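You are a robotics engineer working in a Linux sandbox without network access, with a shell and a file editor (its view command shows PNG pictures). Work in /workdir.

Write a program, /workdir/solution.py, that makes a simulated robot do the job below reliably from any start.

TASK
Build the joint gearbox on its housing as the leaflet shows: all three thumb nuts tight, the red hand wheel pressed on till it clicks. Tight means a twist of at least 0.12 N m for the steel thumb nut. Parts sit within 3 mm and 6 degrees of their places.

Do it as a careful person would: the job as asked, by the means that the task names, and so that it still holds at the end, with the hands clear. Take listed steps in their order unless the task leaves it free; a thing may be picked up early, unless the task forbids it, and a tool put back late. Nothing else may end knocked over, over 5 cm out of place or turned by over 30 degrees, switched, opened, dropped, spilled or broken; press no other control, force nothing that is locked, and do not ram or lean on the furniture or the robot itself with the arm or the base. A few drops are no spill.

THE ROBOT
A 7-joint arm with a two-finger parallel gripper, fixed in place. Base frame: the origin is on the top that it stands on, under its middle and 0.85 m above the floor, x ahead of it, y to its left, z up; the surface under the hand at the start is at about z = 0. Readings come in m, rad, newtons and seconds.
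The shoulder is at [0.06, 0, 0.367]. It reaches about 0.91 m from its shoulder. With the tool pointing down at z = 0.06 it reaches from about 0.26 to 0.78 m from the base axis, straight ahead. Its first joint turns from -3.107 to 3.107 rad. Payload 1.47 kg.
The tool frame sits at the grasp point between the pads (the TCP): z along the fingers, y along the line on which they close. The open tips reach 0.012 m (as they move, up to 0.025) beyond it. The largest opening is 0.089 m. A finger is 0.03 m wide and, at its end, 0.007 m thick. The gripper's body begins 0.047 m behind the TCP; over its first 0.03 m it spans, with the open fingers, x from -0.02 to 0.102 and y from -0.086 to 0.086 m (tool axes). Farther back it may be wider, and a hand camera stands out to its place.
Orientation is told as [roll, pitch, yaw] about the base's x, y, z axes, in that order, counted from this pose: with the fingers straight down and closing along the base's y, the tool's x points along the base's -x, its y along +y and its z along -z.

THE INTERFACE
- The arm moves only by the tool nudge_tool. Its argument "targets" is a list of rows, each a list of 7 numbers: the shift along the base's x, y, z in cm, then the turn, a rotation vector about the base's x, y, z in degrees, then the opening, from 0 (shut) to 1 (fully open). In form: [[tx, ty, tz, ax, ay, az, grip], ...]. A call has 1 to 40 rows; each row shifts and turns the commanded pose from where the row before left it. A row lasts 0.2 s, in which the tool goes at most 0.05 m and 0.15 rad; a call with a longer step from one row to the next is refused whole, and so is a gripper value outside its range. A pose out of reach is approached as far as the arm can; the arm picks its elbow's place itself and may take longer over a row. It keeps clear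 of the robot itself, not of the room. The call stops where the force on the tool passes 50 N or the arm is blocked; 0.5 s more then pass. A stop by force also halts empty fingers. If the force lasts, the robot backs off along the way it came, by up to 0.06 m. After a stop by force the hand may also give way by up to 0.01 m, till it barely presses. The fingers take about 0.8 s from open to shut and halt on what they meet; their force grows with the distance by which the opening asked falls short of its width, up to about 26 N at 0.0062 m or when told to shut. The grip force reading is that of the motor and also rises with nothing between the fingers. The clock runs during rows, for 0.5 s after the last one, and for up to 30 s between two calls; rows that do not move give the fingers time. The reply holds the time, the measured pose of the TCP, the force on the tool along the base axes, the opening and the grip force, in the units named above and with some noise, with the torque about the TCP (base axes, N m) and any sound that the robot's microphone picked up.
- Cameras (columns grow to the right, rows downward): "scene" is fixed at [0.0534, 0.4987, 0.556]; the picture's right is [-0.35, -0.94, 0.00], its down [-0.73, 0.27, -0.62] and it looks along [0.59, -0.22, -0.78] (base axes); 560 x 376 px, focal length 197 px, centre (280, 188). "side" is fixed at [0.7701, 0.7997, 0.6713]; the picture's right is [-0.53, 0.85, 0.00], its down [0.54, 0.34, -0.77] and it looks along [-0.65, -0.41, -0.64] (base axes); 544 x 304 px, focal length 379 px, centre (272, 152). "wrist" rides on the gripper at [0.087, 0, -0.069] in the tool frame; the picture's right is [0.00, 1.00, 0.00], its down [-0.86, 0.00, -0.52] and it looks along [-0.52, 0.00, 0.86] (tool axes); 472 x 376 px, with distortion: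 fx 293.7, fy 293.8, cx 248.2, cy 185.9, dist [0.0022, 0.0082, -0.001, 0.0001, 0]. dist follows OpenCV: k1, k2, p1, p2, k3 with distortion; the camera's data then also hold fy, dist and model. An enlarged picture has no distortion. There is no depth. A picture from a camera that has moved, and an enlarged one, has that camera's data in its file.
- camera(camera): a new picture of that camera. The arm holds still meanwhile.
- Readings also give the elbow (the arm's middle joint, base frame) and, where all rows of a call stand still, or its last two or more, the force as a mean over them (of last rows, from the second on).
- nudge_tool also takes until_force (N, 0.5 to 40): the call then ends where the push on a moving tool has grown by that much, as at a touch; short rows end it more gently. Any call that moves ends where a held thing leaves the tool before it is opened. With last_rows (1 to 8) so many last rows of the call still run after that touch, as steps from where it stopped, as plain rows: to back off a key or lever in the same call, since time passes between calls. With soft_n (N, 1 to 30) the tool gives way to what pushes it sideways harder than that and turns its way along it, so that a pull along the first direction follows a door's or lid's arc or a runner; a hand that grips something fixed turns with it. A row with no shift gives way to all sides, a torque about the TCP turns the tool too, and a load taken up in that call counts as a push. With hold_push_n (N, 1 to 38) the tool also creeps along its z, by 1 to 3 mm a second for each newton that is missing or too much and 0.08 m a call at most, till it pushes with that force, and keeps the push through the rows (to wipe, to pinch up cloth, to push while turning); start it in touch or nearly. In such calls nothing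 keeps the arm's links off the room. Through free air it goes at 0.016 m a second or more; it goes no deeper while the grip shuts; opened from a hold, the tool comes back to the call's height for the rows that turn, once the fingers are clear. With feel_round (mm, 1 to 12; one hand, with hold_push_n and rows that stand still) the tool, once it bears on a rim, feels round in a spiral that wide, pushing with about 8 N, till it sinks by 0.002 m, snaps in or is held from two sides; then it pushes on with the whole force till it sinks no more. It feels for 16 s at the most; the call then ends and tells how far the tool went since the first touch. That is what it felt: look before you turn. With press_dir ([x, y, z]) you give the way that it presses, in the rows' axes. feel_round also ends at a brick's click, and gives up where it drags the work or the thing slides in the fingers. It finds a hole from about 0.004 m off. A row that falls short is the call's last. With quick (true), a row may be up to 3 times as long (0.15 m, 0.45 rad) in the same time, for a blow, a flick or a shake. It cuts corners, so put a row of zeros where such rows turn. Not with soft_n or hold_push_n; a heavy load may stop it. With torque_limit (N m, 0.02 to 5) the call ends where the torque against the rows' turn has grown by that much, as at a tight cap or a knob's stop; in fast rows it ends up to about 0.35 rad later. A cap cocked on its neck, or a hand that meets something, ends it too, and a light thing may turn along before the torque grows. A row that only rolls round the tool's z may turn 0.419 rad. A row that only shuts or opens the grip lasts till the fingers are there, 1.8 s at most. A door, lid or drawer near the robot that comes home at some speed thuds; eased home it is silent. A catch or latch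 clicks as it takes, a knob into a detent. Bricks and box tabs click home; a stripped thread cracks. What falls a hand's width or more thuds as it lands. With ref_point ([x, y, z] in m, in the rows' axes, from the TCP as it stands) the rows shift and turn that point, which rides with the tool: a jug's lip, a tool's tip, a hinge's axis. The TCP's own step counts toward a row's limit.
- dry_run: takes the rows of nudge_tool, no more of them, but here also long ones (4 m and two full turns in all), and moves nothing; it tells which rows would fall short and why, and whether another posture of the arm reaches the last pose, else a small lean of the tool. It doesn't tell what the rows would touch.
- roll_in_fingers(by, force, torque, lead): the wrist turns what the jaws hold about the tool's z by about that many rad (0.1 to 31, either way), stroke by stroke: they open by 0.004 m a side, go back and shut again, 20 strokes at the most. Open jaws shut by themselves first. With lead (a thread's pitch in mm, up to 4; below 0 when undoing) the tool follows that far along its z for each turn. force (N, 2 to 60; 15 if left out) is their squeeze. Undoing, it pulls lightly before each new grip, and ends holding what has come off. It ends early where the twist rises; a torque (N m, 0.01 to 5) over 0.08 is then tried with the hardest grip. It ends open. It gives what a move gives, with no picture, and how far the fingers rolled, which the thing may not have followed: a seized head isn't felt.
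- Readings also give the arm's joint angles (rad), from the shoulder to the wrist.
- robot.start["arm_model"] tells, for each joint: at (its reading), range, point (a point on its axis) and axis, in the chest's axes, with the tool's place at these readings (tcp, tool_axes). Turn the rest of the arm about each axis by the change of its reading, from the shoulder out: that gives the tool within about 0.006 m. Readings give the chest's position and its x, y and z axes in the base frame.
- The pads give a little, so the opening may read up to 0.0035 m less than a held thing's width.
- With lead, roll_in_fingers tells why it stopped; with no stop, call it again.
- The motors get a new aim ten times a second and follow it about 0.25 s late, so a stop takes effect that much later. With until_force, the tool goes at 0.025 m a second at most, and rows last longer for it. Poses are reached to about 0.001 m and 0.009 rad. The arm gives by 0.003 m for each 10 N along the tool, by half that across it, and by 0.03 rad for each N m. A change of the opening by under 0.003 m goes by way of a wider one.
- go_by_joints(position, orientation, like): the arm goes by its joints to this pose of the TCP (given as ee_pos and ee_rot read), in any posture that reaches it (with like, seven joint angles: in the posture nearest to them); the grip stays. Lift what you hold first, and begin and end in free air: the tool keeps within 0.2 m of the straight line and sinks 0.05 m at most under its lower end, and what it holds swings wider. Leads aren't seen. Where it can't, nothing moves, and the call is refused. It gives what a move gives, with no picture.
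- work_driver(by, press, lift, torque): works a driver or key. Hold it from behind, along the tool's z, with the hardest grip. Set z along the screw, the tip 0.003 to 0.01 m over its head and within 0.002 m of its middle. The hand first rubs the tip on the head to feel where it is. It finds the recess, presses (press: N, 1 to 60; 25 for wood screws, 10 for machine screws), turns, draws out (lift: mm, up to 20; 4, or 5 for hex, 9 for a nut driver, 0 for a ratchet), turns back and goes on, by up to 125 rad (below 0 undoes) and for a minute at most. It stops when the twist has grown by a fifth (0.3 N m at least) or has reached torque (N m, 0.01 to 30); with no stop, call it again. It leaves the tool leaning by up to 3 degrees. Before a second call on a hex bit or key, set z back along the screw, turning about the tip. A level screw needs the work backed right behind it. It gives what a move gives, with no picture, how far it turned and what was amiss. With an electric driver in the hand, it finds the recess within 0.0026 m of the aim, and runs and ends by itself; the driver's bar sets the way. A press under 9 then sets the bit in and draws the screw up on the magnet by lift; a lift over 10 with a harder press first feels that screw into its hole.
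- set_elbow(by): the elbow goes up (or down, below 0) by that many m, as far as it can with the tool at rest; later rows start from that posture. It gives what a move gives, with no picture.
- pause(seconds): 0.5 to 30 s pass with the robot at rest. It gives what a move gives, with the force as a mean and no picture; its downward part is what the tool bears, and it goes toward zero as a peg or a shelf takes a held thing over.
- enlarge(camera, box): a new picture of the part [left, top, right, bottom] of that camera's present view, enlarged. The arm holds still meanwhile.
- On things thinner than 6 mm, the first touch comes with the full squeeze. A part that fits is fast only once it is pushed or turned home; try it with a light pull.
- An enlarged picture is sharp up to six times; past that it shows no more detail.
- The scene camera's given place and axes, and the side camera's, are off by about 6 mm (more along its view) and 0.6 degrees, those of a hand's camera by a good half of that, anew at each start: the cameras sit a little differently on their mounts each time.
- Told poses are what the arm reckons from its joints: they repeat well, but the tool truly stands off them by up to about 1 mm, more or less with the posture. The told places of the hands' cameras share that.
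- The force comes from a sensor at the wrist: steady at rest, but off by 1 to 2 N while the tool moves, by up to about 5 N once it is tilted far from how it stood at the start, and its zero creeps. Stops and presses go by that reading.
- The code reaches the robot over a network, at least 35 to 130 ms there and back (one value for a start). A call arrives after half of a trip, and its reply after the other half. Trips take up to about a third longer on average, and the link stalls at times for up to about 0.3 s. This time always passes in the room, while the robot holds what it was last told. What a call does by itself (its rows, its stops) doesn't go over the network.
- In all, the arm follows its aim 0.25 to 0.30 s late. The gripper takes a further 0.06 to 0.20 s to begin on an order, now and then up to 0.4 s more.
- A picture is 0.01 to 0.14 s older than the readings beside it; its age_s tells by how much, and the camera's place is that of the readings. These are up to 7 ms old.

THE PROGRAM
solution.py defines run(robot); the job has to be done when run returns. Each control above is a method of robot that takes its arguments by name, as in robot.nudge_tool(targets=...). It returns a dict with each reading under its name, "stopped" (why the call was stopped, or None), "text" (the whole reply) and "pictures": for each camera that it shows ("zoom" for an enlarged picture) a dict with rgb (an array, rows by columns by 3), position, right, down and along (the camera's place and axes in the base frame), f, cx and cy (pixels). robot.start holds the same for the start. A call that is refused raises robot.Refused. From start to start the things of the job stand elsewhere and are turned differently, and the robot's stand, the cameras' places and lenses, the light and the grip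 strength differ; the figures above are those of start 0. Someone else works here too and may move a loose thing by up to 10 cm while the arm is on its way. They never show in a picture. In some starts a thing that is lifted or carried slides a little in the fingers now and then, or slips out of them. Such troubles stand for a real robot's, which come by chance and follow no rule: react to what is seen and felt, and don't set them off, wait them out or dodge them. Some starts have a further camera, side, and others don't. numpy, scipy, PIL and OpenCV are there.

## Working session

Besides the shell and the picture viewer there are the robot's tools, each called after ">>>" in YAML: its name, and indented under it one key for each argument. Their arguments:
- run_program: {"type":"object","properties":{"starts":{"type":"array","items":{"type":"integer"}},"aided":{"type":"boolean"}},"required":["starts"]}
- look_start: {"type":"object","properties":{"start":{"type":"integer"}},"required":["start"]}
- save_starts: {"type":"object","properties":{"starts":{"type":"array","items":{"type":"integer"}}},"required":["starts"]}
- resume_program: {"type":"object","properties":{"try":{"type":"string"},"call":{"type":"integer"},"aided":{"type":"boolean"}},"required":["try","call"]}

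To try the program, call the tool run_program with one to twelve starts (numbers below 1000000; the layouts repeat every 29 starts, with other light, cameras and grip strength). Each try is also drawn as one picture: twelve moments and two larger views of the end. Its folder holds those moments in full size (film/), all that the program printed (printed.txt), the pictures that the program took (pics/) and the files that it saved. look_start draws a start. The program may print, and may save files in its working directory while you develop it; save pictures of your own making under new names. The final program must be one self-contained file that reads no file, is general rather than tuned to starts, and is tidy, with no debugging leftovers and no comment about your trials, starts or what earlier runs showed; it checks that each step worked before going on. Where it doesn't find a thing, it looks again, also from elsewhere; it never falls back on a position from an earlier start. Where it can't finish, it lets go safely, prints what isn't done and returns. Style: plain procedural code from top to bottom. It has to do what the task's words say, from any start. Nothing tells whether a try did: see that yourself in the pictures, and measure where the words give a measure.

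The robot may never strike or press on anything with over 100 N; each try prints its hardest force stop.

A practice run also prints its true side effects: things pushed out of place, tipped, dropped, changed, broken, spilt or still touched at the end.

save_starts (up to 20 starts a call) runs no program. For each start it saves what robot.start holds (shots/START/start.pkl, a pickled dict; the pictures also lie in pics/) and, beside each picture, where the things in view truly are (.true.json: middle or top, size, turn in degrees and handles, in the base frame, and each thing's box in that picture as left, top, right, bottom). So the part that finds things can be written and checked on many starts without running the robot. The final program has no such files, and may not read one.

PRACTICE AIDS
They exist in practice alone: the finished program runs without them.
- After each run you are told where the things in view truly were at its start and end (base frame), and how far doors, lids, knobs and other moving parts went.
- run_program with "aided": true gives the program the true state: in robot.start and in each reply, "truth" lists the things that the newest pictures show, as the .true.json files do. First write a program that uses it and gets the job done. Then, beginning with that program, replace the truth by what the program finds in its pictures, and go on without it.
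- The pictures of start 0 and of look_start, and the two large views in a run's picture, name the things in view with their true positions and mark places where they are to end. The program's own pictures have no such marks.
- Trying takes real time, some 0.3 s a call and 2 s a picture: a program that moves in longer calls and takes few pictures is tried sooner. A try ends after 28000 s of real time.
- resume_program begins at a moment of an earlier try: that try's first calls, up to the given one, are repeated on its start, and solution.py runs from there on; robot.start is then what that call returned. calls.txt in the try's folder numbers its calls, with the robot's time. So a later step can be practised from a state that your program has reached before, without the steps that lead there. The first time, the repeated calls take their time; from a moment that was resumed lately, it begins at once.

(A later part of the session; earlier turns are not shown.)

```bash
cd /workdir && cat dev/j_plan.py dev/f_move.py
```

```text
# ---------------------------------------------------------------- where the parts go

def built(*kinds):
    return [part for part in world["parts"] if part["built"] and part["kind"] in (kinds or COUNTS)]


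def loose(*kinds):
    return [part for part in world["parts"] if not part["built"] and part["kind"] in (kinds or COUNTS)]


def free_seats(kind):
    """Where parts of a kind have yet to go, as the parts under them stand; the seat nearest to the robot first."""
    housing, under = world["housing"], {part["kind"]: part["pose"] for part in built()}
    if kind in ("roller", "nut"):
        seats = [housing @ pose([x * MM, y * MM, 0]) for x, y in (PINS if kind == "roller" else STUDS)]
    elif kind == "bearing":
        seats = [under["shaft"] @ pose(X * CAM)]
    elif kind == "disc":
        seats = [pose(under["bearing"][:3, 3], housing[:3, :3])]
    elif kind == "flange":  # a little towards the disc, so that its legs clear the rims of the holes
        seats = [pose((0.85 * under["shaft"] + 0.15 * under["disc"])[:3, 3], under["disc"][:3, :3])]
    else:
        seats = [under["shaft"] if kind == "wheel" else housing]
    seats = [pose([*seat[:2, 3], housing[2, 3] + HEIGHTS[kind][2] * MM]) @ spun(heading(seat)) for seat in seats]
    seats = [seat for seat in seats if all(distance(seat, part["pose"]) > 0.01 for part in built(kind))]
    return sorted(seats, key=lambda seat: np.linalg.norm(seat[:3, 3] - arm["shoulder"]))


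def seat_for(part):
    """The free seat that is nearest to a part, turned as much like it as its shape allows."""
    seat = min(free_seats(part["kind"]), key=lambda seat: distance(seat, part["pose"]))
    step = REPEATS.get(part["kind"], 1e-6)
    return seat @ spun(step * np.round(heading(inverse(seat) @ part["pose"]) / step))


def on_seat(part, height=None):
    """Whether a part is on its pin or shaft, at most so far over its seat; or else as far as it may be let go."""
    off = inverse(seat_for(part)) @ part["pose"]
    height = max(release_heights(part["kind"])) + 2.5 * MM if height is None else height
    return (-2.5 * MM < off[2, 3] < height and np.hypot(*off[:2, 3]) < 2.5 * MM
            and angle_between(off[:3, 2], Z) < np.clip(height / radius_of(part["kind"]), 1.5 * DEG, 12 * DEG))


def release_heights(kind):
    """The heights over its seat at which a part may be let go. A roller also slides down its pin by itself."""
    return [(HEIGHTS[kind][1] - HEIGHTS[kind][2]) * MM] + [19 * MM] * (kind == "roller")


def release_poses(part):
    kind = part["kind"]
    if on_seat(part):
        return np.array([shifted(seat_for(part), Z * release_heights(kind)[0])])
    return np.array([shifted(seat, Z * height) @ spun(spin) for height in release_heights(kind)
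                     for seat in free_seats(kind) for spin in np.arange(0, 359 * DEG, REPEATS.get(kind, 15 * DEG))])


def rise_of(kind):
    """How far over the place where it is let go a part is clear of what it goes onto."""
    return (HEIGHTS[kind][0] - HEIGHTS[kind][1] + 11) * MM


# ---------------------------------------------------------------- planning how to take and place a part

def crowding(gap):
    """The cost of a gap round the hand: nothing from 3 mm on, and endless where the hand would touch."""
    return np.where(gap < 0, np.inf, 4 * np.clip(1 - gap / (3 * MM), 0, 1) ** 2)


def way_up(tools):
    """The steepest direction along the pads of each tool pose."""
    return unit(Z - tools[..., :3, 1] * tools[..., 2, 1, None])


def pose_costs(tools, backs, opening, without=None):
    """What speaks against each tool pose and the straight way back from it, and the posture at the end of that way."""
    costs, joints = np.zeros(len(tools)), np.zeros((len(tools), 7))
    backs, balls = np.broadcast_to(backs, (len(tools), 3)), hand_balls(opening)
    few = balls[(np.abs(balls[:, 0]) == balls[0, 0]) & (balls[:, 2] == balls[0, 2]) | (balls[:, 3] > 20 * MM)]
    for share, some, solve in ((0, few, False), (0, balls[::5], True), (0, balls, False), (0.2, balls[::2], False),
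                               (0.55, balls[::2], False), (1, balls[::2], True)):
        live = np.flatnonzero(costs < np.inf)
        if not len(live):
            break
        moved = tools[live]
        moved[:, :3, 3] += share * backs[live]
        costs[live] = np.maximum(costs[live], crowding(gaps(carried(some, moved), without).min(1)))
        live, moved = live[costs[live] < np.inf], moved[costs[live] < np.inf]
        if solve and len(live):
            found, good = postures(moved)
            good &= (forearm_room(found) > 0) & ((share == 0) | (np.abs(found - joints[live]).max(1) < 0.7))
            costs[live[~good]], joints[live] = np.inf, found
    costs[costs < np.inf] += (1 - room_to_map(tools[costs < np.inf], opening) / 0.035).clip(0)
    awkward = [np.abs(joints[:, 6]) - 2.3, 2 * (0.4 - np.abs(joints[:, 5])), 8 * (joints[:, 3] - 2.85)]
    return costs + np.clip(awkward, 0, None).sum(0), joints


@lru_cache(None)
def holds_on(offset, width, bottom, top):
    """The tool poses, in a part's frame, that bring the pads onto a grip, and what speaks against each."""
    lean, aside, depth = grid(around(48), np.arange(-8, 9) * 1.6 * MM, np.arange(-4, 9) * 1.2 * MM).reshape(-1, 3).T
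    middles = np.column_stack([aside, 0 * aside, fingertip(width) - depth])
    tools = np.tile(np.eye(4), (len(lean), 1, 1))
    tools[:, :3, :3] = turn(np.outer(lean, Y)) @ TOOL_DOWN
    tools[:, :3, 3] = [0, offset, (bottom + top) / 2] - np.einsum("nij,nj->ni", tools[:, :3, :3], middles)
    side = middles[:, None] + np.linspace(-0.5, 0.5, 41)[:, None] * (top - bottom) * tools[:, None, 2, :3]
    inset = np.minimum(PAD_HALF - np.abs(side[..., 0]), fingertip(width) - PAD_SETBACK - side[..., 2])
    covered = (inset > 0).mean(1)
    enough = np.minimum(covered * max(1, (top - bottom) / (7 * MM)), 1)
    costs = (3 * (1 - enough) + 0.4 * (1 - covered) + 3 * (1 - inset.max(1) / (3.5 * MM)).clip(0)
             + 30 * np.abs(aside) + 2 * (width > 0.06))
    good = (enough > 0.5) & (inset.max(1) > 1.5 * MM)
    return tools[good], costs[good]


def ways_round(frames, grip, surcharge=0.0):
    """The ways (tool pose, width, cost) to take a grip from above, for each of the frames that it is given in."""
    holds, costs = holds_on(*grip)
    ways = np.zeros((len(frames), len(holds)), [("tool", float, (4, 4)), ("width", float), ("cost", float)])
    ways["tool"], ways["width"] = np.asarray(frames)[:, None] @ holds, grip[1]
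    slant, askew = np.arccos(np.clip(-ways["tool"][..., 2, 2], -1, 1)), np.abs(ways["tool"][..., 2, 1])
    ways["cost"] = costs + 0.6 * slant + 3 * askew + surcharge
    return ways[(slant < STEEPEST) & (askew < 0.45)]


def exact_ways(part):
    """The ways to take a part across its axis, so that it keeps its pose in the fingers."""
    frame = part["pose"]
    level = (world["board"][:3, 1] if abs(frame[2, 2]) > 0.99 else np.cross(Z, frame[:3, 2])) @ frame[:3, :3]
    frames = [frame @ spun(angle) for angle in np.arctan2(-level[0], level[1]) + around(24)]
    return np.concatenate([ways_round(frames, tuple(grip)) for grip in SHAPES[part["kind"]]["grips"]])


def rough_ways(part):
    """The ways to take a part by its middle from any side, in which it may swivel as the fingers close."""
    rims, ways = apply(part["pose"], rim_points(part["kind"])), []
    for angle in heading(world["board"]) + around(24):
        frame = pose(middle_of(part), turn(Z * angle))
        across = apply(inverse(frame), rims)[:, 1]
        skew = abs(np.sin(2 * angle_between(frame[:3, 1], part["pose"][:3, 2])))
        ways.append(ways_round([frame @ pose(Y * (across.min() + across.max()) / 2)],
                               (0, round(np.ptp(across), 3), -MM, MM), 0.7 + 0.7 * skew))
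    return np.concatenate(ways)


def best_goal(part, hold, width, goals, rise, start):
    """The goal that a part held in this way is best brought to, the first ones by choice: cost, pose, posture above."""
    best = (np.inf, None, None)
    for first in range(0, len(goals), 72):
        some = goals[first:first + 72]
        if first / len(goals) + 0.3 < best[0]:
            costs, joints = pose_costs(some @ inverse(hold), Z * rise, width + PLAY, part)
            costs += 0.03 * np.abs(joints - start).sum(1) + (first + np.arange(len(some))) // 24 * 24 / len(goals)
            if costs.min() < best[0]:
                best = (costs.min(), some[costs.argmin()], joints[costs.argmin()])
    return best


def upright_tilts(kind):
    return 0, SETTLING_TILTS.get(kind, 0) * DEG


def resting_tilt(lean, tilts):
    """The tilt, within a range, at which to set down a part whose axis leans by so much from the fingers'."""
    return np.clip(lean - 60 * DEG, *tilts)


def best_way(part, ways, play, goals_for, rise, tilts=(0, 0)):
    """The best of the ways to take a part that lets it reach one of the goals for its hold; its cost may be endless."""
    lean = np.arccos(np.clip(-ways["tool"][:, :3, 2] @ part["pose"][:3, 2], -1, 1))
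    slant = np.abs(lean - resting_tilt(lean, tilts))
    ways = ways.copy()
    ways["cost"] += 0.6 * slant + 0.5 * slant ** 2
    for failed in world["failed ways"]:
        ways["cost"] += 2 * np.exp(-((ways["tool"] - failed)[:, :3] ** 2 * [4, 4, 4, 2000]).sum((1, 2)))
    ways = ways[slant < STEEPEST]
    ways = ways[np.argsort(ways["cost"])]
    best, tried, hits = {"cost": np.inf}, set(), 0
    for batch in np.split(ways, np.cumsum(np.minimum(50 * 2 ** np.arange(40), 3000))):
        if not len(batch) or batch["cost"][0] + 0.4 > best["cost"] or hits > 10:
            break
        joints = np.zeros((len(batch), 7))
        for width in np.unique(batch["width"]):
            alike = batch["width"] == width
            tools = batch["tool"][alike]
            costs, joints[alike] = pose_costs(tools, HOVER * way_up(tools), width + play)
            costs += 2 * out_of_sight(part, pose(Z * HOVER) @ tools)
            batch["cost"][alike] += costs + 0.03 * np.abs(joints[alike] - arm["joints"]).sum(1)
        enough = hits + 3
        for k in np.argsort(batch["cost"]):
            tool, width, cost = batch[k]
            if cost + 0.2 >= best["cost"] or hits == enough:
                break
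            hold = inverse(tool) @ part["pose"]
            likeness = (width, *hold[:3, 0 if part["kind"] in REPEATS else 2:].round(4).ravel())
            if likeness not in tried:
                tried.add(likeness)
                cost += best_goal(part, hold, width, goals_for(hold), rise, joints[k])[0]
                hits += cost < np.inf
                if cost < best["cost"]:
                    best = {"cost": cost, "tool": tool, "hold": hold, "width": width, "joints": joints[k],
                            "opening": width + max(play, 3 * MM)}
    return best


def free_spots(part):
    """A few places on open ground within easy reach where a part can be set down, the best first."""
    spots = apply(world["board"], grid(np.arange(-0.19, 0.11, 0.01), np.arange(-0.3, 0.301, 0.01), [0]).reshape(-1, 3))
    spots[:, 2] = level_under(spots)
    size = max(radius_of(part["kind"]), height_of(part["kind"]) / 2)
    spots = spots[(level_under(spots[:, None] + (size + 0.012) * radial(around(8))) == spots[:, 2:]).all(1)]
    radii = np.linspace(0, size + 0.05, 14)
    probes = spots[:, None, None] + radii[:, None, None] * radial(around(24)) + Z * 4 * MM
    blocked = gaps(np.pad(probes, ((0, 0),) * 3 + ((0, 1),)), part) < 3.9 * MM
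    open_radius = np.cumprod(~blocked.any(2), 1).mean(1) * radii[-1]
    reach = np.linalg.norm((spots - arm["shoulder"])[:, :2], axis=1)
    merit = (open_radius + spots[:, 2] - 0.2 * (np.abs(reach - 0.46) - 0.09).clip(0)
             - 0.02 * np.linalg.norm(spots - part["pose"][:3, 3], axis=1))
    merit[open_radius < size + 0.012] = -np.inf
    chosen = []
    while len(chosen) < 6 and merit.max() > -np.inf:
        chosen.append(spots[merit.argmax()])
        merit[np.linalg.norm(spots - chosen[-1], axis=1) < 0.07] = -np.inf
    return chosen


def resting_poses(kind, hold, spots, tilts):
    """The poses in which a part held in this way touches down on the spots, tilted within a range."""
    hanging = TOOL_DOWN @ hold[:3, :3]
    lean = angle_between(hanging[:, 2], Z)
    axis = unit(np.cross(hanging[:, 2], Z) + 1e-9 * Y)
    frame = pose(axes=turn(axis * (lean - resting_tilt(lean, tilts))) @ hanging) @ pose(-Z * height_of(kind) / 2)
    frame = shifted(frame, -Z * apply(frame, rim_points(kind))[:, 2].min())
    turned = [spun(angle) @ frame for angle in around(24)]
    return np.array([shifted(frame, spot) for spot in spots for frame in turned])


def plan_move(part, plays, seating=True):
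    """The best way to take a part to its seat or, at a surcharge, to open ground, upright or on its side; or None."""
    kind, ways, best = part["kind"], exact_ways(part), {"cost": np.inf}
    detour = 3 + 4 * part.get("detours", 0)
    options = [(0, None)] * seating + [(detour, upright_tilts(kind))] + [(detour + 1.5, LYING)] * (kind not in FLAT)
    for tighter, play in enumerate(plays):
        for surcharge, tilts in options:
            surcharge += 2 * tighter
            if best["cost"] < surcharge + 1:
                break
            if tilts is None:
                goals = release_poses(part)
                way = best_way(part, ways, play, lambda hold: goals, rise_of(kind))
            else:
                spots = free_spots(part)
                more = np.concatenate([ways, rough_ways(part)]) if tilts == LYING and kind != "shaft" else ways
                way = best_way(part, more, play, lambda hold: resting_poses(kind, hold, spots, tilts), HOVER, tilts)
            if way["cost"] + surcharge < best["cost"]:
                best = {**way, "cost": way["cost"] + surcharge, "tilts": tilts}
    return best if best["cost"] < np.inf else None


def pushing_poses(part, track):
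    """The poses from which the shut fingers can sweep a part along the x of a frame in its middle, and their costs."""
    tips = hand_balls(0)[hand_balls(0)[:, 2] > fingertip(0) - 10 * MM, :3]
    rims = apply(inverse(track) @ part["pose"], rim_points(part["kind"]))
    tools, misses = [], []
    for quarter, lean in grid(around(4), np.arange(-60, 61, 4) * DEG).reshape(-1, 2):
        axes = turn(X * lean) @ turn(Z * quarter) @ TOOL_DOWN
        points = tips @ axes.T
        corner = [points[:, 0].max(), *points[points[:, 2].argmin(), 1:]]
        shifts = grid([rims[:, 0].min() / MM - 2], np.arange(-16, 17), np.arange(-4, 4)).reshape(-1, 3) * MM - corner
        miss = np.linalg.norm(((points + shifts[:, None]) / rims.max(0))[..., 1:], axis=-1).min(1)
        tools += [track @ pose(shift, axes) for shift in shifts[miss < 0.7]]
        misses += list(miss[miss < 0.7])
    return np.array(tools), 6 * np.array(misses) ** 2


def plan_push(part):
    """The best way to sweep a part with the shut fingers to where it is easier to take, or None."""
    best = {"cost": np.inf}
    for angle in heading(world["board"]) + around(4):
        along = radial(angle)
        tools, misses = pushing_poses(part, pose(middle_of(part), turn(Z * angle)))
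        costs, joints = pose_costs(tools, Z * HOVER, 0)
        for step in range(1, 17):
            keep = np.argsort(costs + misses)[:250]
            tools, costs, misses, joints, shift = tools[keep], costs[keep], misses[keep], joints[keep], along * step / 100
            costs = np.maximum(costs, pose_costs(pose(shift) @ tools, Z * HOVER, 0, part)[0])
            k = (costs + misses).argmin()
            cost = costs[k] + misses[k] + 0.1 * step
            if cost + 1 >= best["cost"] or gaps(np.r_[middle_of(part) + shift, 0][None], part)[0] < 3 * MM:
                break
            if step % 3 == 1 and step > 1:
                part["pose"] = shifted(part["pose"], shift)
                cost += 0.5 * (plan_move(part, [PLAY], False) or {"cost": 30})["cost"]
                part["pose"] = shifted(part["pose"], -shift)
                if cost < best["cost"]:
                    best = {"cost": cost, "tool": tools[k], "joints": joints[k], "push": shift}
    return best if best["cost"] < np.inf else None


def plan_next(kind):
    """The part to move next for a step, and the way to do it: one of its kind, or else one that is in their way."""
    parts = sorted(loose(kind), key=lambda part: distance(part["pose"], world["housing"]) - 0.1 * part["pose"][2, 2]
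                   + 0.2 * part.get("misses", 0))
    middles = np.array([middle_of(part) for part in parts])
    others = [other for other in loose() if other["kind"] != kind and gap_to_part(other, middles).min() < 0.04]
    for plays, shrinkage in (([PLAY, PLAY / 2], 0), ([PLAY / 2], 1.5 * MM), ([PLAY / 2, 0.8 * MM], 3 * MM)):
        for part in parts + others:
            world["free"] += shrinkage  # the map errs on the safe side, and the hand stops at a touch
            way = (part.get("misses", 0) % 3 == 2 and plan_push(part)
                   or plan_move(part, plays, part["kind"] == kind) or shrinkage and plan_push(part))
            world["free"] -= shrinkage
            if way:
                return part, way
    return None, None


# ---------------------------------------------------------------- moving

def note(reply):
    """Keeps the readings of a reply."""
    arm["tool"] = pose(reply["ee_pos"], Rotation.from_euler("xyz", reply["ee_rot"]).as_matrix() @ TOOL_DOWN)
    arm["joints"] = np.array(reply["joint angles"])
    arm["width"] = reply["grip_width"]
    arm["twist"] = reply["torque"][2]
    arm["sounds"] += [row for row in reply["text"].splitlines() if row.startswith("heard")]
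    arm["aim"] = arm["tool"]
    arm["force"] = np.array(reply.get("mean force", reply["ft_force"]))  # DEV
    if "heard" in reply["text"]: log("  HEARD", arm["sounds"][-1:])  # DEV
    return reply


def is_at(tool, tolerance=5 * MM):
    return distance(arm["tool"], tool) < tolerance and np.linalg.norm(twist_between(arm["tool"], tool)) < 0.1


def send(aims, **options):
    """Moves the tool from pose to pose, a row for each. Tells whether it ran through without a stop."""
    opening = float(np.clip(arm["opening"] / FULL_OPENING, 0, 1))
    for first in range(0, len(aims), 40):
        stops = [arm["aim"], *aims[first:first + 40]]
        rows = [np.r_[100 * (b - a)[:3, 3], twist_between(a, b) / DEG, opening].round(7).tolist()
                for a, b in zip(stops, stops[1:])]
        reply = note(arm["robot"].nudge_tool(targets=rows, **options))
        if "hold_push_n" in options or reply["stopped"] or not is_at(stops[-1], 2 * MM): log("  send", options, "err", (arm["tool"] - stops[-1])[:3, 3] * 1e3, "F", arm["force"], "w %.1f" % (arm["width"] * 1e3), extra(reply))  # DEV
        if reply["stopped"]:
            if "left the tool" in reply["stopped"]:
                note(arm["robot"].pause(seconds=0.6))
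            return False
        if "hold_push_n" not in options and is_at(stops[-1]):
            arm["aim"] = stops[-1]
    return True


def glide(goal, speed=0.15, rest=0, **options):
    """Moves the tool along a straight line, then stands still for so many rows. Tells whether nothing stopped it."""
    start = arm["aim"]
    shift, twist = (goal - start)[:3, 3], twist_between(start, goal)
    count = int(max(np.linalg.norm(shift) / (ROW_TIME * speed), np.linalg.norm(twist) / 0.12)) + 1
    through = send([part_way(start, goal, min(row / count, 1)) for row in range(1, count + rest + 1)], **options)
    if not through and "until_force" in options:
        arm["aim"] = pose(start[:3, 3] + unit(shift) * (unit(shift) @ (arm["tool"] - start)[:3, 3]), goal[:3, :3])
    return through


def stand_still():
    glide(arm["aim"])


def set_fingers(opening, rest=0):
    arm["opening"] = opening
    glide(arm["aim"], rest=rest)


def swing_by_joints(joints, tool):
    """Lets the robot go to a posture. Tells whether nothing stopped it."""
    try:
        reply = note(arm["robot"].go_by_joints(
            position=tool[:3, 3].tolist(), like=joints.tolist(),
            orientation=Rotation.from_matrix(tool[:3, :3] @ TOOL_DOWN).as_euler("xyz").tolist()))
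    except arm["robot"].Refused:
        log("  refused", sys.exc_info()[1], arm["joints"], joints)  # DEV
        return True
    if reply["stopped"] or np.abs(arm["joints"] - joints).max() > 0.25: log("  swing", arm["joints"], joints, extra(reply))  # DEV
    if not reply["stopped"] and is_at(tool):
        arm["aim"] = tool
    return not reply["stopped"]


def swing_by_rows(joints, tool):
    """Leads the tool gently along the way that the joints take to a posture. Tells whether nothing stopped it."""
    fine = forward(np.linspace(arm["joints"], joints, 21))[0]
    pace = max(max(distance(a, b) / 0.035, np.linalg.norm(twist_between(a, b)) / 0.12) for a, b in zip(fine, fine[1:]))
    through = send([*forward(np.linspace(arm["joints"], joints, int(20 * pace) + 3))[0][1:-1], tool])
    if np.abs(arm["joints"] - joints).max() > 0.6: log("  rows", arm["joints"], joints)  # DEV
    return through


def swing(joints, tool=None):
    """Goes to a posture. Tells whether the tool got there."""
    tool = forward(joints)[0][0] if tool is None else tool
    first, second = (swing_by_rows, swing_by_joints) if arm["held"] else (swing_by_joints, swing_by_rows)
    return first(joints, tool) and (is_at(tool) or second(joints, tool)) and is_at(tool)


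def raise_elbow():
    """Brings the arm into its usual posture, with the tool where it is."""
    tool = arm["aim"]
    note(arm["robot"].set_elbow(by=0.2))
    swing(postures([tool])[0][0], tool)


def note_touch():
    """Enters into the map where the fingers have met a thing that was thought to be a little farther off."""
    balls = hand_balls(arm["width"])
    points = apply(arm["tool"], balls[balls[:, 3] == 0, :3])
    known = min(gap_to_ground(points).min(), *(gap_to_part(part, points).min() for part in world["parts"]))
    mapped = gap_to_map(points)
    if "robot" in arm: log("  TOUCHED known %.1f mapped %.1f" % (known * 1e3, mapped.min() * 1e3), apply(inverse(world["board"]), points[mapped.argmin()]) * 1e3)  # DEV
    if known > 2 * MM and mapped.min() < 10 * MM:
        world["felt"] = np.vstack([world["felt"], points[mapped < mapped.min() + MM]])
        build_map()


def feel_to(tool, speed=0.02):
    """Moves the tool gently along a straight line, till it touches something. Tells whether it got to the pose."""
    if not glide(tool, speed, until_force=8):
        note_touch()
    return is_at(tool, 3 * MM)


def clear_above(tool):
    """A tool pose, raised as far as it takes for the hand to be well clear of the mapped things."""
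    tools = np.array([shifted(tool, Z * rise) for rise in np.linspace(0, 0.09, 7)])
    return tools[np.minimum(room_to_map(tools, arm["width"]), 0.014).argmax()]


def swing_over(tool, joints):
    """Takes the tool to a pose in free air, on a way round the known things. Tells whether it got there."""
    start = arm["joints"]
    middle = radial((start[0] + joints[0]) / 2)
    between = pose(arm["shoulder"] * [1, 1, 0] + 0.38 * middle,
                   turn(Z * ((start[0] + joints[0] - start[6] - joints[6]) / 2 + np.pi)) @ TOOL_DOWN)
    ways = [[]]
    for rise in (0.04, 0.10, 0.20):
        found, reached = postures([shifted(arm["tool"], Z * rise), shifted(between, Z * (0.12 + rise)),
                                   shifted(tool, Z * rise)])
        ways += [list(found[use]) for use in ([0], [2], [1], [0, 2], [0, 1], [1, 2], [0, 1, 2]) if reached[use].all()]
    best = (-np.inf, None)
    for way in ways:
        stops = [start, *way, joints]
        path = np.vstack([np.linspace(a, b, 2 + int(np.abs(b - a).max() / 0.025)) for a, b in zip(stops, stops[1:])])
        left = room(path)
        places = forward(path)[0][:, :3, 3]
        wanted = np.min([left[end] + 0.15 * np.linalg.norm(places - places[end], axis=1) for end in (0, -1)], 0)
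        wanted = np.minimum(wanted, 0.009 if arm["held"] else 0.013)
        best = max(best, ((left - wanted).min(), way), key=lambda entry: entry[0])
        if best[0] > -MM:
            break
    if best[0] < -MM: log("  tight way %.1f" % (best[0] * 1e3), len(best[1]))  # DEV
    return best[0] > -8 * MM and all(swing(stop) for stop in best[1]) and swing(joints, tool)


def travel(tool, joints):
    """Takes the tool to a pose, straight up and down where mapped things are near. Tells whether it got there."""
    risen, entry = clear_above(arm["aim"]), clear_above(tool)
    if distance(risen, arm["aim"]):
        glide(risen, speed=0.08)
    if not distance(entry, tool):
        return swing_over(tool, joints)
    return swing_over(entry, solve_joints(entry[None], [joints])[0][0]) and glide(entry) and feel_to(tool)
```

```bash
cd /workdir && cat dev/a_head.py dev/a_sizes.py dev/b_core.py dev/c_pics.py dev/d_fit.py
```

```text
"""Builds the joint gearbox on its housing, in the order of the leaflet.

Lengths are in metres, angles in radians. A pose is a 4 x 4 matrix; a part's own frame has its origin in the middle
of its underside and z along its axis.
"""
from functools import lru_cache, reduce
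import pickle, time  # DEV

import cv2
import numpy as np
from scipy import ndimage
from scipy.spatial import cKDTree
from scipy.spatial.transform import Rotation

MM = 0.001
DEG = np.pi / 180
X, Y, Z = np.eye(3)
TOOL_DOWN = np.diag([-1.0, 1.0, -1.0])
FULL_OPENING = 88.9 * MM

# A shape is made of rounds (x, y, radius, bottom, top); mouths (x, y, radius, height) are the rims on their faces.
# Grips (distance from the axis, width, bottom, top) are the places where the fingers may close on it.
# Where the hole in a shape matters, its solid is given by small rounds.
CIRCLE = np.array([(np.cos(k * 10 * DEG), np.sin(k * 10 * DEG)) for k in range(36)])
PINS = [(x, y) for x, y in 52 * CIRCLE[::4]]
STUDS = PINS[::3]
LEGS = [(29.5, 0), (0, 29.5), (-29.5, 0), (0, -29.5)]
SHAPES_MM = {
    "housing": {"rounds": [(0, 0, 65.5, -10, 0), (0, 0, 2.9, 0, 29)] + [(x, y, 2.8, 26, 40) for x, y in STUDS]
                + [(x, y, 3.5, 0, 26) for x, y in PINS],
                "mouths": [(0, 0, 2.2, 30)] + [(x, y, 2, 41) if (x, y) in STUDS else (x, y, 2.5, 27) for x, y in PINS]},
    "pegs": {"rounds": [(x, y, 3, 0, 23) for x in (-90, -45, 0) for y in (185, 230, 275)] + [(70, 125, 3, 0, 27)]},
    "shaft": {"rounds": [(3, 0, 10, 0, 12), (0, 0, 6, 12, 51.5)], "mouths": [(0, 0, 3.2, 0), (0, 0, 5, 53)],
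              "grips": [(0, 12, 31, 51), (0, 12, 16, 36)]},
    "bearing": {"rounds": [(0, 0, 16, 0, 12)], "mouths": [(0, 0, r, z) for r in (14.4, 11.95, 10.2) for z in (0, 12)],
                "grips": [(0, 32, 0, 12)]},
    "disc": {"rounds": [(0, 0, 44.65, 0, 10), (0, 0, 20.5, 10, 20)],
             "mouths": [(0, 0, 16.2, 20)] + [(x, y, 7, 10) for x, y in LEGS], "grips": [(0, 41, 10, 20)],
             "solid": [(0, 0, 44.65, 0, 10)] + [(x, y, 2.4, 10, 20) for x, y in 18.2 * CIRCLE]},
    "roller": {"rounds": [(0, 0, 7, 0, 20)], "mouths": [(0, 0, 3.8, 0), (0, 0, 3.8, 20)], "grips": [(0, 14, 0, 20)]},
    "ring": {"rounds": [(0, 0, 64, 0, 8)], "mouths": [(0, 0, 39.75, 8)] + [(x, y, 4, 8) for x, y in PINS],
             "grips": [(50.3, 27.4, 0, 8), (-50.3, 27.4, 0, 8)],
             "solid": [(x, y, 12.3, 0, 8) for x, y in 51.9 * CIRCLE]},
    "nut": {"rounds": [(0, 0, 7, 0, 4), (0, 0, 10.8, 4, 14)], "mouths": [(0, 0, 3.3, 0), (0, 0, 3.3, 14)],
            "grips": [(0, 21.6, 4, 14)]},
    "flange": {"rounds": [(0, 0, 36, 18, 26), (0, 0, 14, 26, 38)] + [(x, y, 3.5, 0, 18) for x, y in LEGS],
               "mouths": [(0, 0, 6.3, 38)], "grips": [(0, 28, 26, 38), (0, 72, 18, 26)]},
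    "wheel": {"rounds": [(0, 0, 16.5, 0, 18)], "mouths": [(0, 0, 6.2, 0)], "grips": [(0, 33, 0, 18)]},
}
SHAPES = {kind: {key: np.array(sizes) * MM for key, sizes in shape.items()} for kind, shape in SHAPES_MM.items()}
COUNTS = {"disc": 1, "flange": 1, "ring": 1, "wheel": 1, "shaft": 1, "roller": 9, "nut": 3, "bearing": 1}
REPEATS = {"shaft": 360 * DEG, "disc": 90 * DEG, "ring": 40 * DEG, "flange": 90 * DEG}  # the others are round
TWO_FACED = ("bearing", "roller")
GREY = ("bearing", "ring")
FLAT = ("disc", "flange", "ring")
LEVEL = [0.01, 0.01, 0.01, 1e-5, 1e-5, 0.5]  # the slack of a fit that keeps a part's axis as it is
CAM = 3 * MM  # how far the shaft's cam is off its axis
DISC_RADIUS = SHAPES["disc"]["rounds"][0, 2]
DISC_LOBES = np.array([-2.96, -0.26, 0]) * MM
BOARD_HALF = np.array([0.125, 0.31])
BOARD_TOP = 18 * MM
WOOD_TINT = np.array([0.17, 0.30])  # logarithms of red over green and of green over blue
PLATE_HALF = 75 * MM
FLOOR_RADIUS = 64 * MM
FLOOR_TOP = 38 * MM
# The board, the housing's plate with the strips round it, and the two sticks under the ring, in the board's frame.
BOARD_BOXES = np.array([[(-125, -310, -100), (125, 310, 18)], [(-84, -84, 0), (84, 84, 29)],
                        [(11, -302, 0), (20, -169, 26)], [(91, -302, 0), (100, -169, 26)]]) * MM

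# The robot's own stand, in the base frame.
STAND_BOXES = np.array([[(-0.137, -0.131, 0.068), (0.139, 0.216, 0.102)]])
STAND_ROUNDS = np.array([(0, 0, 0.107, 0, 0.1), (0.06, 0, 0.066, 0.1, 0.3), (0.06, 0, 0.085, 0.27, 0.43),
                         (-0.1, 0.168, 0.05, 0.1, 1.0)])

# The map of the other things round the board.
MAP_CELL = 4 * MM
MAP_CORNER = np.array([-0.48, -0.66, 0])
MAP_CELLS = (240, 330, 120)
UNSEEN_HEIGHT = 0.31
EYE_HEIGHT = 0.46

PAD_HALF = 14.3 * MM
PAD_SETBACK = 0.9 * MM
ROW_TIME = 0.2
PLAY = 7 * MM        # the fingers open this much wider than the part
HOVER = 35 * MM      # the way on which the hand goes straight down and up
STEEPEST = 73 * DEG  # the most that the hand leans
LYING = (90 * DEG, 90 * DEG)
SETTLING_TILTS = {"roller": 20, "nut": 22, "wheel": 25, "bearing": 25}  # degrees from which a part drops onto its face
TIGHT = 0.135        # the twist (N m) that a nut has to stand

# The leaflet's steps, with the heights of a part's underside over the housing's floor: where it meets what it goes
# onto, how far it slides by itself, and where it sits in the end.
HEIGHTS = {"shaft": (30, 0, 0), "bearing": (53, 0, 0), "disc": (53, 0, 0), "roller": (41, 0, 0), "ring": (53, 20, 20),
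           "nut": (41, 34, 28), "flange": (35, 2, 2), "wheel": (53, 42, 41)}
# How far a part keeps outwards of its seat at some heights over it: the bearing clear of the shaft, a roller of the disc.
SWERVES = {"bearing": ((15, 21), (0, -2)), "roller": ((2, 7, 13, 17), (0, 0.6, 0.6, 0))}

arm = {}    # the robot, its model and its latest readings
world = {}  # what has been seen: board, housing, loose parts, built parts, other things


# ---------------------------------------------------------------- geometry

def unit(v):
    return v / np.maximum(np.linalg.norm(v, axis=-1, keepdims=True), 1e-12)


def turn(rotvec):
    return Rotation.from_rotvec(rotvec).as_matrix()


def rotvec_of(matrix):
    return Rotation.from_matrix(matrix).as_rotvec()


def pose(position=(0, 0, 0), axes=np.eye(3)):
    result = np.eye(4)
    result[:3, :3], result[:3, 3] = axes, position
    return result


def spun(angle):
    return pose(axes=turn(Z * angle))


def shifted(frame, shift):
    return pose(frame[:3, 3] + shift, frame[:3, :3])


def inverse(frame):
    return pose(-frame[:3, :3].T @ frame[:3, 3], frame[:3, :3].T)


def apply(frame, points):
    return np.asarray(points) @ frame[:3, :3].T + frame[:3, 3]


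def distance(a, b):
    return np.linalg.norm((b - a)[:3, 3])


def twist_between(a, b):
    """The rotation vector that turns pose a into pose b."""
    return rotvec_of(b[:3, :3] @ a[:3, :3].T)


def part_way(a, b, share):
    """The pose a share of the way from pose a to pose b."""
    return pose(a[:3, 3] + share * (b - a)[:3, 3], turn(share * twist_between(a, b)) @ a[:3, :3])


def angle_between(a, b):
    return np.arccos(np.clip(unit(a) @ unit(b), -1, 1))


def turn_onto(a, b):
    """The smallest rotation that takes direction a to direction b."""
    axis = np.cross(a, b)
    if np.linalg.norm(axis) < 1e-9:
        axis = np.cross(a, X if abs(unit(a)[0]) < 0.9 else Y)
    return turn(unit(axis) * angle_between(a, b))


def heading(frame):
    return np.arctan2(frame[1, 0], frame[0, 0])


def radial(angles):
    return np.stack([np.cos(angles), np.sin(angles), np.zeros_like(angles)], -1)


def around(count):
    return np.arange(count) * 2 * np.pi / count


def grid(*axes):
    return np.stack(np.meshgrid(*axes, indexing="ij"), -1)


# ---------------------------------------------------------------- kinematics

def forward(joints):
    """Tool poses, joint points and joint axes for an array of postures."""
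    model = arm["model"]
    joints = np.atleast_2d(joints)
    axes_now = np.tile(np.eye(3), (len(joints), 1, 1))
    origin = np.tile(arm["chest"], (len(joints), 1))
    points, axes = [], []
    for k in range(7):
        point, axis = np.array(model["point"][k]), unit(np.array(model["axis"][k]))
        points.append(axes_now @ point + origin)
        axes.append(axes_now @ axis)
        cross = np.cross(np.eye(3), axis)
        change = (joints[:, k] - model["at"][k])[:, None, None]
        axes_now = axes_now @ (np.eye(3) + np.sin(change) * cross + (1 - np.cos(change)) * (cross @ cross))
        origin = points[-1] - axes_now @ point
    tool = np.tile(np.eye(4), (len(joints), 1, 1))
    tool[:, :3, :3] = axes_now @ np.array(model["tool_axes"]).T
    tool[:, :3, 3] = axes_now @ np.array(model["tcp"]) + origin
    return tool, np.stack(points, 1), np.stack(axes, 1)


def solve_joints(tools, seeds, rounds=16):
    """Postures near the seeds that reach the tool poses with the elbow kept upright, and which of them do."""
    joints = np.array(seeds, float)
    low, high = np.array(arm["model"]["range"]).T + [[0.12], [-0.12]]
    low[3], low[6], high[6] = 0.65, -np.inf, np.inf
    free = [0, 1, 3, 4, 5, 6]
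    for _ in range(rounds):
        now, points, axes = forward(joints)
        error = np.hstack([tools[:, :3, 3] - now[:, :3, 3],
                           0.3 * rotvec_of(tools[:, :3, :3] @ now[:, :3, :3].transpose(0, 2, 1))])
        if np.abs(error).max() < 0.02 * MM:
            break
        rates = np.concatenate([np.cross(axes, now[:, None, :3, 3] - points), 0.3 * axes], 2)[:, free]
        step = np.linalg.solve(rates @ rates.transpose(0, 2, 1) + 1e-4 * np.eye(6), rates @ error[..., None])[..., 0]
        joints[:, free] += step / np.maximum(1, np.abs(step).max(1, keepdims=True) / 0.4)
        joints = np.clip(joints, low, high)
    return joints, np.linalg.norm(error, axis=1) < 0.5 * MM


def postures(tools):
    """The usual posture for each tool pose, and whether it exists."""
    tools = np.asarray(tools)
    wrist = tools[:, :3, 3] - 0.25 * tools[:, :3, 2] - arm["chest"]
    seeds = np.tile([0, 0.4, 0, 1.9, 0, 0.85, 0.0], (len(tools), 1))
    seeds[:, 0] = np.arctan2(wrist[:, 1], wrist[:, 0])
    rest = forward(seeds)[0][:, :3, :3].transpose(0, 2, 1) @ tools[:, :3, :3]
    seeds[:, 6] = np.arctan2(rest[:, 1, 0] - rest[:, 0, 1], rest[:, 0, 0] + rest[:, 1, 1])
    joints, reached = solve_joints(tools, seeds)
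    joints[:, 6] = (joints[:, 6] + np.pi) % (2 * np.pi) - np.pi
    return joints, reached & (joints[:, 3] < 2.98) & (np.abs(joints[:, 6]) < arm["model"]["range"][6][1] - 0.15)


# ---------------------------------------------------------------- pictures

def as_view(picture, correction=np.eye(4)):
    """A picture as a pinhole view: its pixels, the camera's pose and its lens."""
    rgb = picture["rgb"]
    centre = np.array([picture["cx"], picture["cy"]]) - 0.5
    if picture.get("dist") is not None:
        lens = np.array([[picture["f"], 0, centre[0]], [0, picture["fy"], centre[1]], [0, 0, 1]])
        pinhole = np.array([[picture["f"], 0, centre[0]], [0, picture["f"], centre[1]], [0, 0, 1]])
        maps = cv2.initUndistortRectifyMap(lens, np.array(picture["dist"], float), None, pinhole,
                                           rgb.shape[1::-1], cv2.CV_32FC1)
        rgb = cv2.remap(rgb, *maps, cv2.INTER_CUBIC, borderMode=cv2.BORDER_REPLICATE)
    axes = turn(rotvec_of(np.column_stack([picture["right"], picture["down"], picture["along"]])))
    return {"rgb": rgb, "camera": pose(picture["position"], axes) @ correction, "f": picture["f"], "centre": centre}


def project(view, points):
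    """Pixel places (column, row) and depths of points."""
    local = (np.asarray(points) - view["camera"][:3, 3]) @ view["camera"][:3, :3]
    depth = np.maximum(local[..., 2], 1e-4)
    return view["centre"] + view["f"] * local[..., :2] / depth[..., None], depth


def rays(view, pixels):
    """Directions through pixels, scaled to a depth of one."""
    flat = (np.asarray(pixels) - view["centre"]) / view["f"]
    return np.concatenate([flat, np.ones_like(flat[..., :1])], -1) @ view["camera"][:3, :3].T


def on_level(view, pixels, height):
    eye, ray = view["camera"][:3, 3], rays(view, pixels)
    return eye + ray * ((height - eye[2]) / np.minimum(ray[..., 2:], -1e-6))


def in_picture(view, pixels, border=0):
    return ((pixels >= border) & (pixels <= np.array(view["rgb"].shape[1::-1]) - 1 - border)).all(-1)


def sample(image, pixels):
    """The image's values at a two-dimensional array of pixel places."""
    pixels = np.clip(pixels, -1e4, 1e4).astype(np.float32)
    return cv2.remap(image, pixels[..., 0], pixels[..., 1], cv2.INTER_LINEAR, borderMode=cv2.BORDER_REPLICATE)


def log_colours(rgb):
    return np.log(rgb.astype(np.float32) + 8)


def spot_board(view):
    """The rough pose of the board, by its wood and the housing in its middle, and how well that matches."""
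    step = 5 * MM
    places = grid(np.arange(-0.9, 1.3, step), np.arange(-1.2, 1.2, step), [0.025])[:, :, 0]
    pixels = project(view, places)[0]
    seen = in_picture(view, pixels)
    colours = sample(log_colours(view["rgb"]), pixels)
    warmth = colours[..., 0] - colours[..., 2]
    warmth = np.clip(warmth - np.median(warmth[seen]), -0.3, 0.35) * seen
    light = (colours[..., 0] - np.median(colours[seen][:, 0])) * seen

    def likeness(image, template, floor):
        template = (template - template.mean()) / template.std() / template.size
        spread = cv2.blur(image * image, template.shape) - cv2.blur(image, template.shape) ** 2
        return cv2.filter2D(image, -1, template.astype(np.float32)) / np.sqrt(np.abs(spread) + floor ** 2)

    best = (-1, None)
    offsets = np.arange(-72, 73) * step
    for angle in np.arange(0, 180, 3) * DEG:
        local = np.abs(grid(offsets, offsets, [0])[:, :, 0] @ turn(Z * angle))
        board = (local[..., :2] < BOARD_HALF).all(-1) * 1.0
        plate = (local[..., :2] < PLATE_HALF).all(-1) * 1.0
        floor = (np.linalg.norm(local, axis=-1) < FLOOR_RADIUS) * 1.0
        score = (likeness(warmth, board - 2 * plate + floor, 0.03)
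                 + likeness(light, (floor - plate)[53:-53, 53:-53], 0.1)) / 2
        spot = np.unravel_index(score.argmax(), score.shape)
        if score[spot] > best[0]:
            best = (score[spot], pose(places[spot] * [1, 1, 0], turn(Z * angle)))
    return best


# ---------------------------------------------------------------- fitting outlines to pictures

def line(start, end, count):
    """Points along a straight edge, each with the edge's direction."""
    points = np.linspace(start, end, count)
    return np.hstack([points, np.tile(unit(points[-1] - points[0]), (count, 1))])


def behind_rounds(rounds, points, eye):
    """Which points are hidden from the eye by upright cylinders (x, y, radius, bottom, top)."""
    x, y, radius, bottom, top = (np.asarray(rounds) + [0, 0, -0.1 * MM, 0.1 * MM, -0.1 * MM]).T[:, :, None]
    ray = eye - points + 1e-9
    dx, dy = points[:, 0] - x, points[:, 1] - y
    flat = ray[:, 0] ** 2 + ray[:, 1] ** 2
    middle = -(dx * ray[:, 0] + dy * ray[:, 1]) / flat
    half = np.sqrt(np.maximum(middle ** 2 - (dx ** 2 + dy ** 2 - radius ** 2) / flat, 0))
    ends = np.sort([(bottom - points[:, 2]) / ray[:, 2], (top - points[:, 2]) / ray[:, 2]], axis=0)
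    return (np.minimum(middle + half, ends[1]) > np.maximum(np.maximum(middle - half, ends[0]), 0)).any(0)


def behind_boxes(boxes, frame, points, eye):
    """Which points are hidden from the eye by boxes (lowest corner, highest corner) given in a frame."""
    points, eye = apply(inverse(frame), points), apply(inverse(frame), eye)
    ends = (np.asarray(boxes)[:, :, None] - points) / (eye - points + 1e-9)
    return (np.minimum(ends.max(1).min(-1), 0.8) > np.maximum(ends.min(1).max(-1), 0.002)).any(0)


def rim(x, y, radius, height, count):
    """Points round a rim, each with the rim's direction. The disc's rim is lobed."""
    angles = around(count)
    if radius == DISC_RADIUS:
        radius = (radius + np.cos(8 * np.outer(angles, [1, 2, 3])) @ DISC_LOBES)[:, None]
    points = radius * radial(angles) + [x, y, height]
    return np.hstack([points, unit(np.roll(points, -1, 0) - np.roll(points, 1, 0))])


def outline(shape, eye):
    """The edges of a shape that show from the eye, all in the shape's frame."""
    edges = []
    for x, y, radius, bottom, top in shape["rounds"]:
        count = int(np.clip(radius * 5000, 16, 128))
        for height, facing in ((bottom, eye[2] < bottom), (top, eye[2] > top)):
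            edge = rim(x, y, radius, height, count)
            edges.append(edge[facing | ((np.cross(edge[:, 3:], Z) * (eye - edge[:, :3])).sum(1) > 0)])
        away = np.hypot(eye[0] - x, eye[1] - y)
        if away > 1.2 * radius and radius != DISC_RADIUS:
            sides = np.arctan2(eye[1] - y, eye[0] - x) + np.arccos(radius / away) * np.array([1, -1])
            count = 2 + int((top - bottom) * 800 * away / np.linalg.norm(eye))
            for side in radius * radial(sides) + [x, y, 0]:
                edges.append(line(side + Z * (bottom + MM), side + Z * (top - MM), count))
    for x, y, radius, height in shape["mouths"]:
        edges.append(rim(x, y, radius, height, int(np.clip(radius * 5000, 20, 96))))
    edges = np.vstack(edges)
    return edges[~behind_rounds(shape["rounds"], edges[:, :3], eye)]


def edge_pixels(view, frame, edges):
    """Where a frame's edges fall in a view: their points, pixels, normals in the picture and depths."""
    points = apply(frame, edges[:, :3])
    pixels, depth = project(view, points)
    along = unit(project(view, apply(frame, edges[:, :3] + 1e-5 * edges[:, 3:]))[0] - pixels)
    keep = in_picture(view, pixels, 3)
    return points[keep], pixels[keep], (along[:, ::-1] * [1, -1])[keep], depth[keep]


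def nearest_edges(view, pixels, normals, reach):
    """How many pixels along each normal the likeliest edge lies, and how sure that edge is (0 to 1)."""
    if "tones" not in view:
        view["tones"] = np.sqrt(cv2.GaussianBlur(view["rgb"].astype(np.float32), (0, 0), 0.7) + 4)
    steps = np.arange(-np.ceil(reach) - 1, np.ceil(reach) + 1.1, 0.5)
    places = pixels[:, None] + steps[:, None] * normals[:, None]
    sideways = normals[:, None, ::-1] * [1, -1]
    profile = sum(sample(view["tones"], places + k * sideways) for k in (-1.5, 0, 1.5)) / 3
    slope = np.linalg.norm(np.gradient(profile, 0.5, axis=1), axis=2)
    before, here, after = slope[:, :-2], slope[:, 1:-1], slope[:, 2:]
    merit = np.sqrt(here) * np.exp(-0.7 * (steps[1:-1] / reach) ** 2) * ((here >= before) & (here > after))
    best = np.arange(len(pixels)), merit.argmax(1)
    fine = (before - after)[best] / np.minimum((before + after - 2 * here)[best], -1e-6) / 4
    sure = np.clip((here[best] - 0.12) / 0.4, 0, 1) * (merit[best] > 0)
    return steps[1:-1][best[1]] + np.clip(fine, -0.5, 0.5), sure


def fit(edges_of, frame, views, reaches, slack, slack_axes=np.eye(3), pivot=(0, 0, 0)):
    """Moves a frame till its edges lie on those in the views. Returns it and the share of its edges that are met.

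    The search narrows through the reaches. Slack is how far the frame may be expected to shift along, and to turn
    about, each of the slack axes."""
    first = frame
    weights = np.kron(np.eye(2), slack_axes.T) / np.array(slack)[:, None]
    met = []
    for reach in reaches:
        middle = apply(frame, pivot)
        rates, misses, trust, limits, met = [], [], [], [], []
        for view in views:
            points, pixels, normals, depth = edge_pixels(view, frame, edges_of(frame, view))
            if len(points) < 5:
                continue
            pixel = depth.mean() / view["f"]
            offset, sure = nearest_edges(view, pixels, normals, max(reach / pixel, 2))
            lean = ((pixels - view["centre"]) * normals).sum(1) / view["f"]
            across = np.column_stack([normals, -lean]) @ view["camera"][:3, :3].T
            rates.append(np.hstack([across, np.cross(points - middle, across)]))
            misses.append(offset * depth / view["f"])
            trust.append(sure)
            limits.append(np.full(len(points), max(reach / 3, 0.7 * pixel)))
            met.append(np.sqrt(sure) * np.exp(-(misses[-1] / max(0.6 * MM, 1.5 * pixel)) ** 2))
        if not rates:
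            return frame, 0.0
        rates, misses, trust, limits = (np.concatenate(v) for v in (rates, misses, trust, limits))
        strayed = np.r_[middle - apply(first, pivot), rotvec_of(frame[:3, :3] @ first[:3, :3].T)]
        step = np.zeros(6)
        for widen in (3, 1.5, 1, 1):
            weight = trust / (1 + ((misses - rates @ step) / (widen * limits)) ** 2) ** 2 / (0.4 * MM) ** 2
            step = np.linalg.solve(rates.T * weight @ rates + weights.T @ weights,
                                   rates.T @ (weight * misses) - weights.T @ weights @ strayed)
        frame = pose(middle + step[:3], turn(step[3:])) @ shifted(frame, -middle)
    met = np.concatenate(met)
    return frame, float(met.sum() / max(len(met), 25))
```

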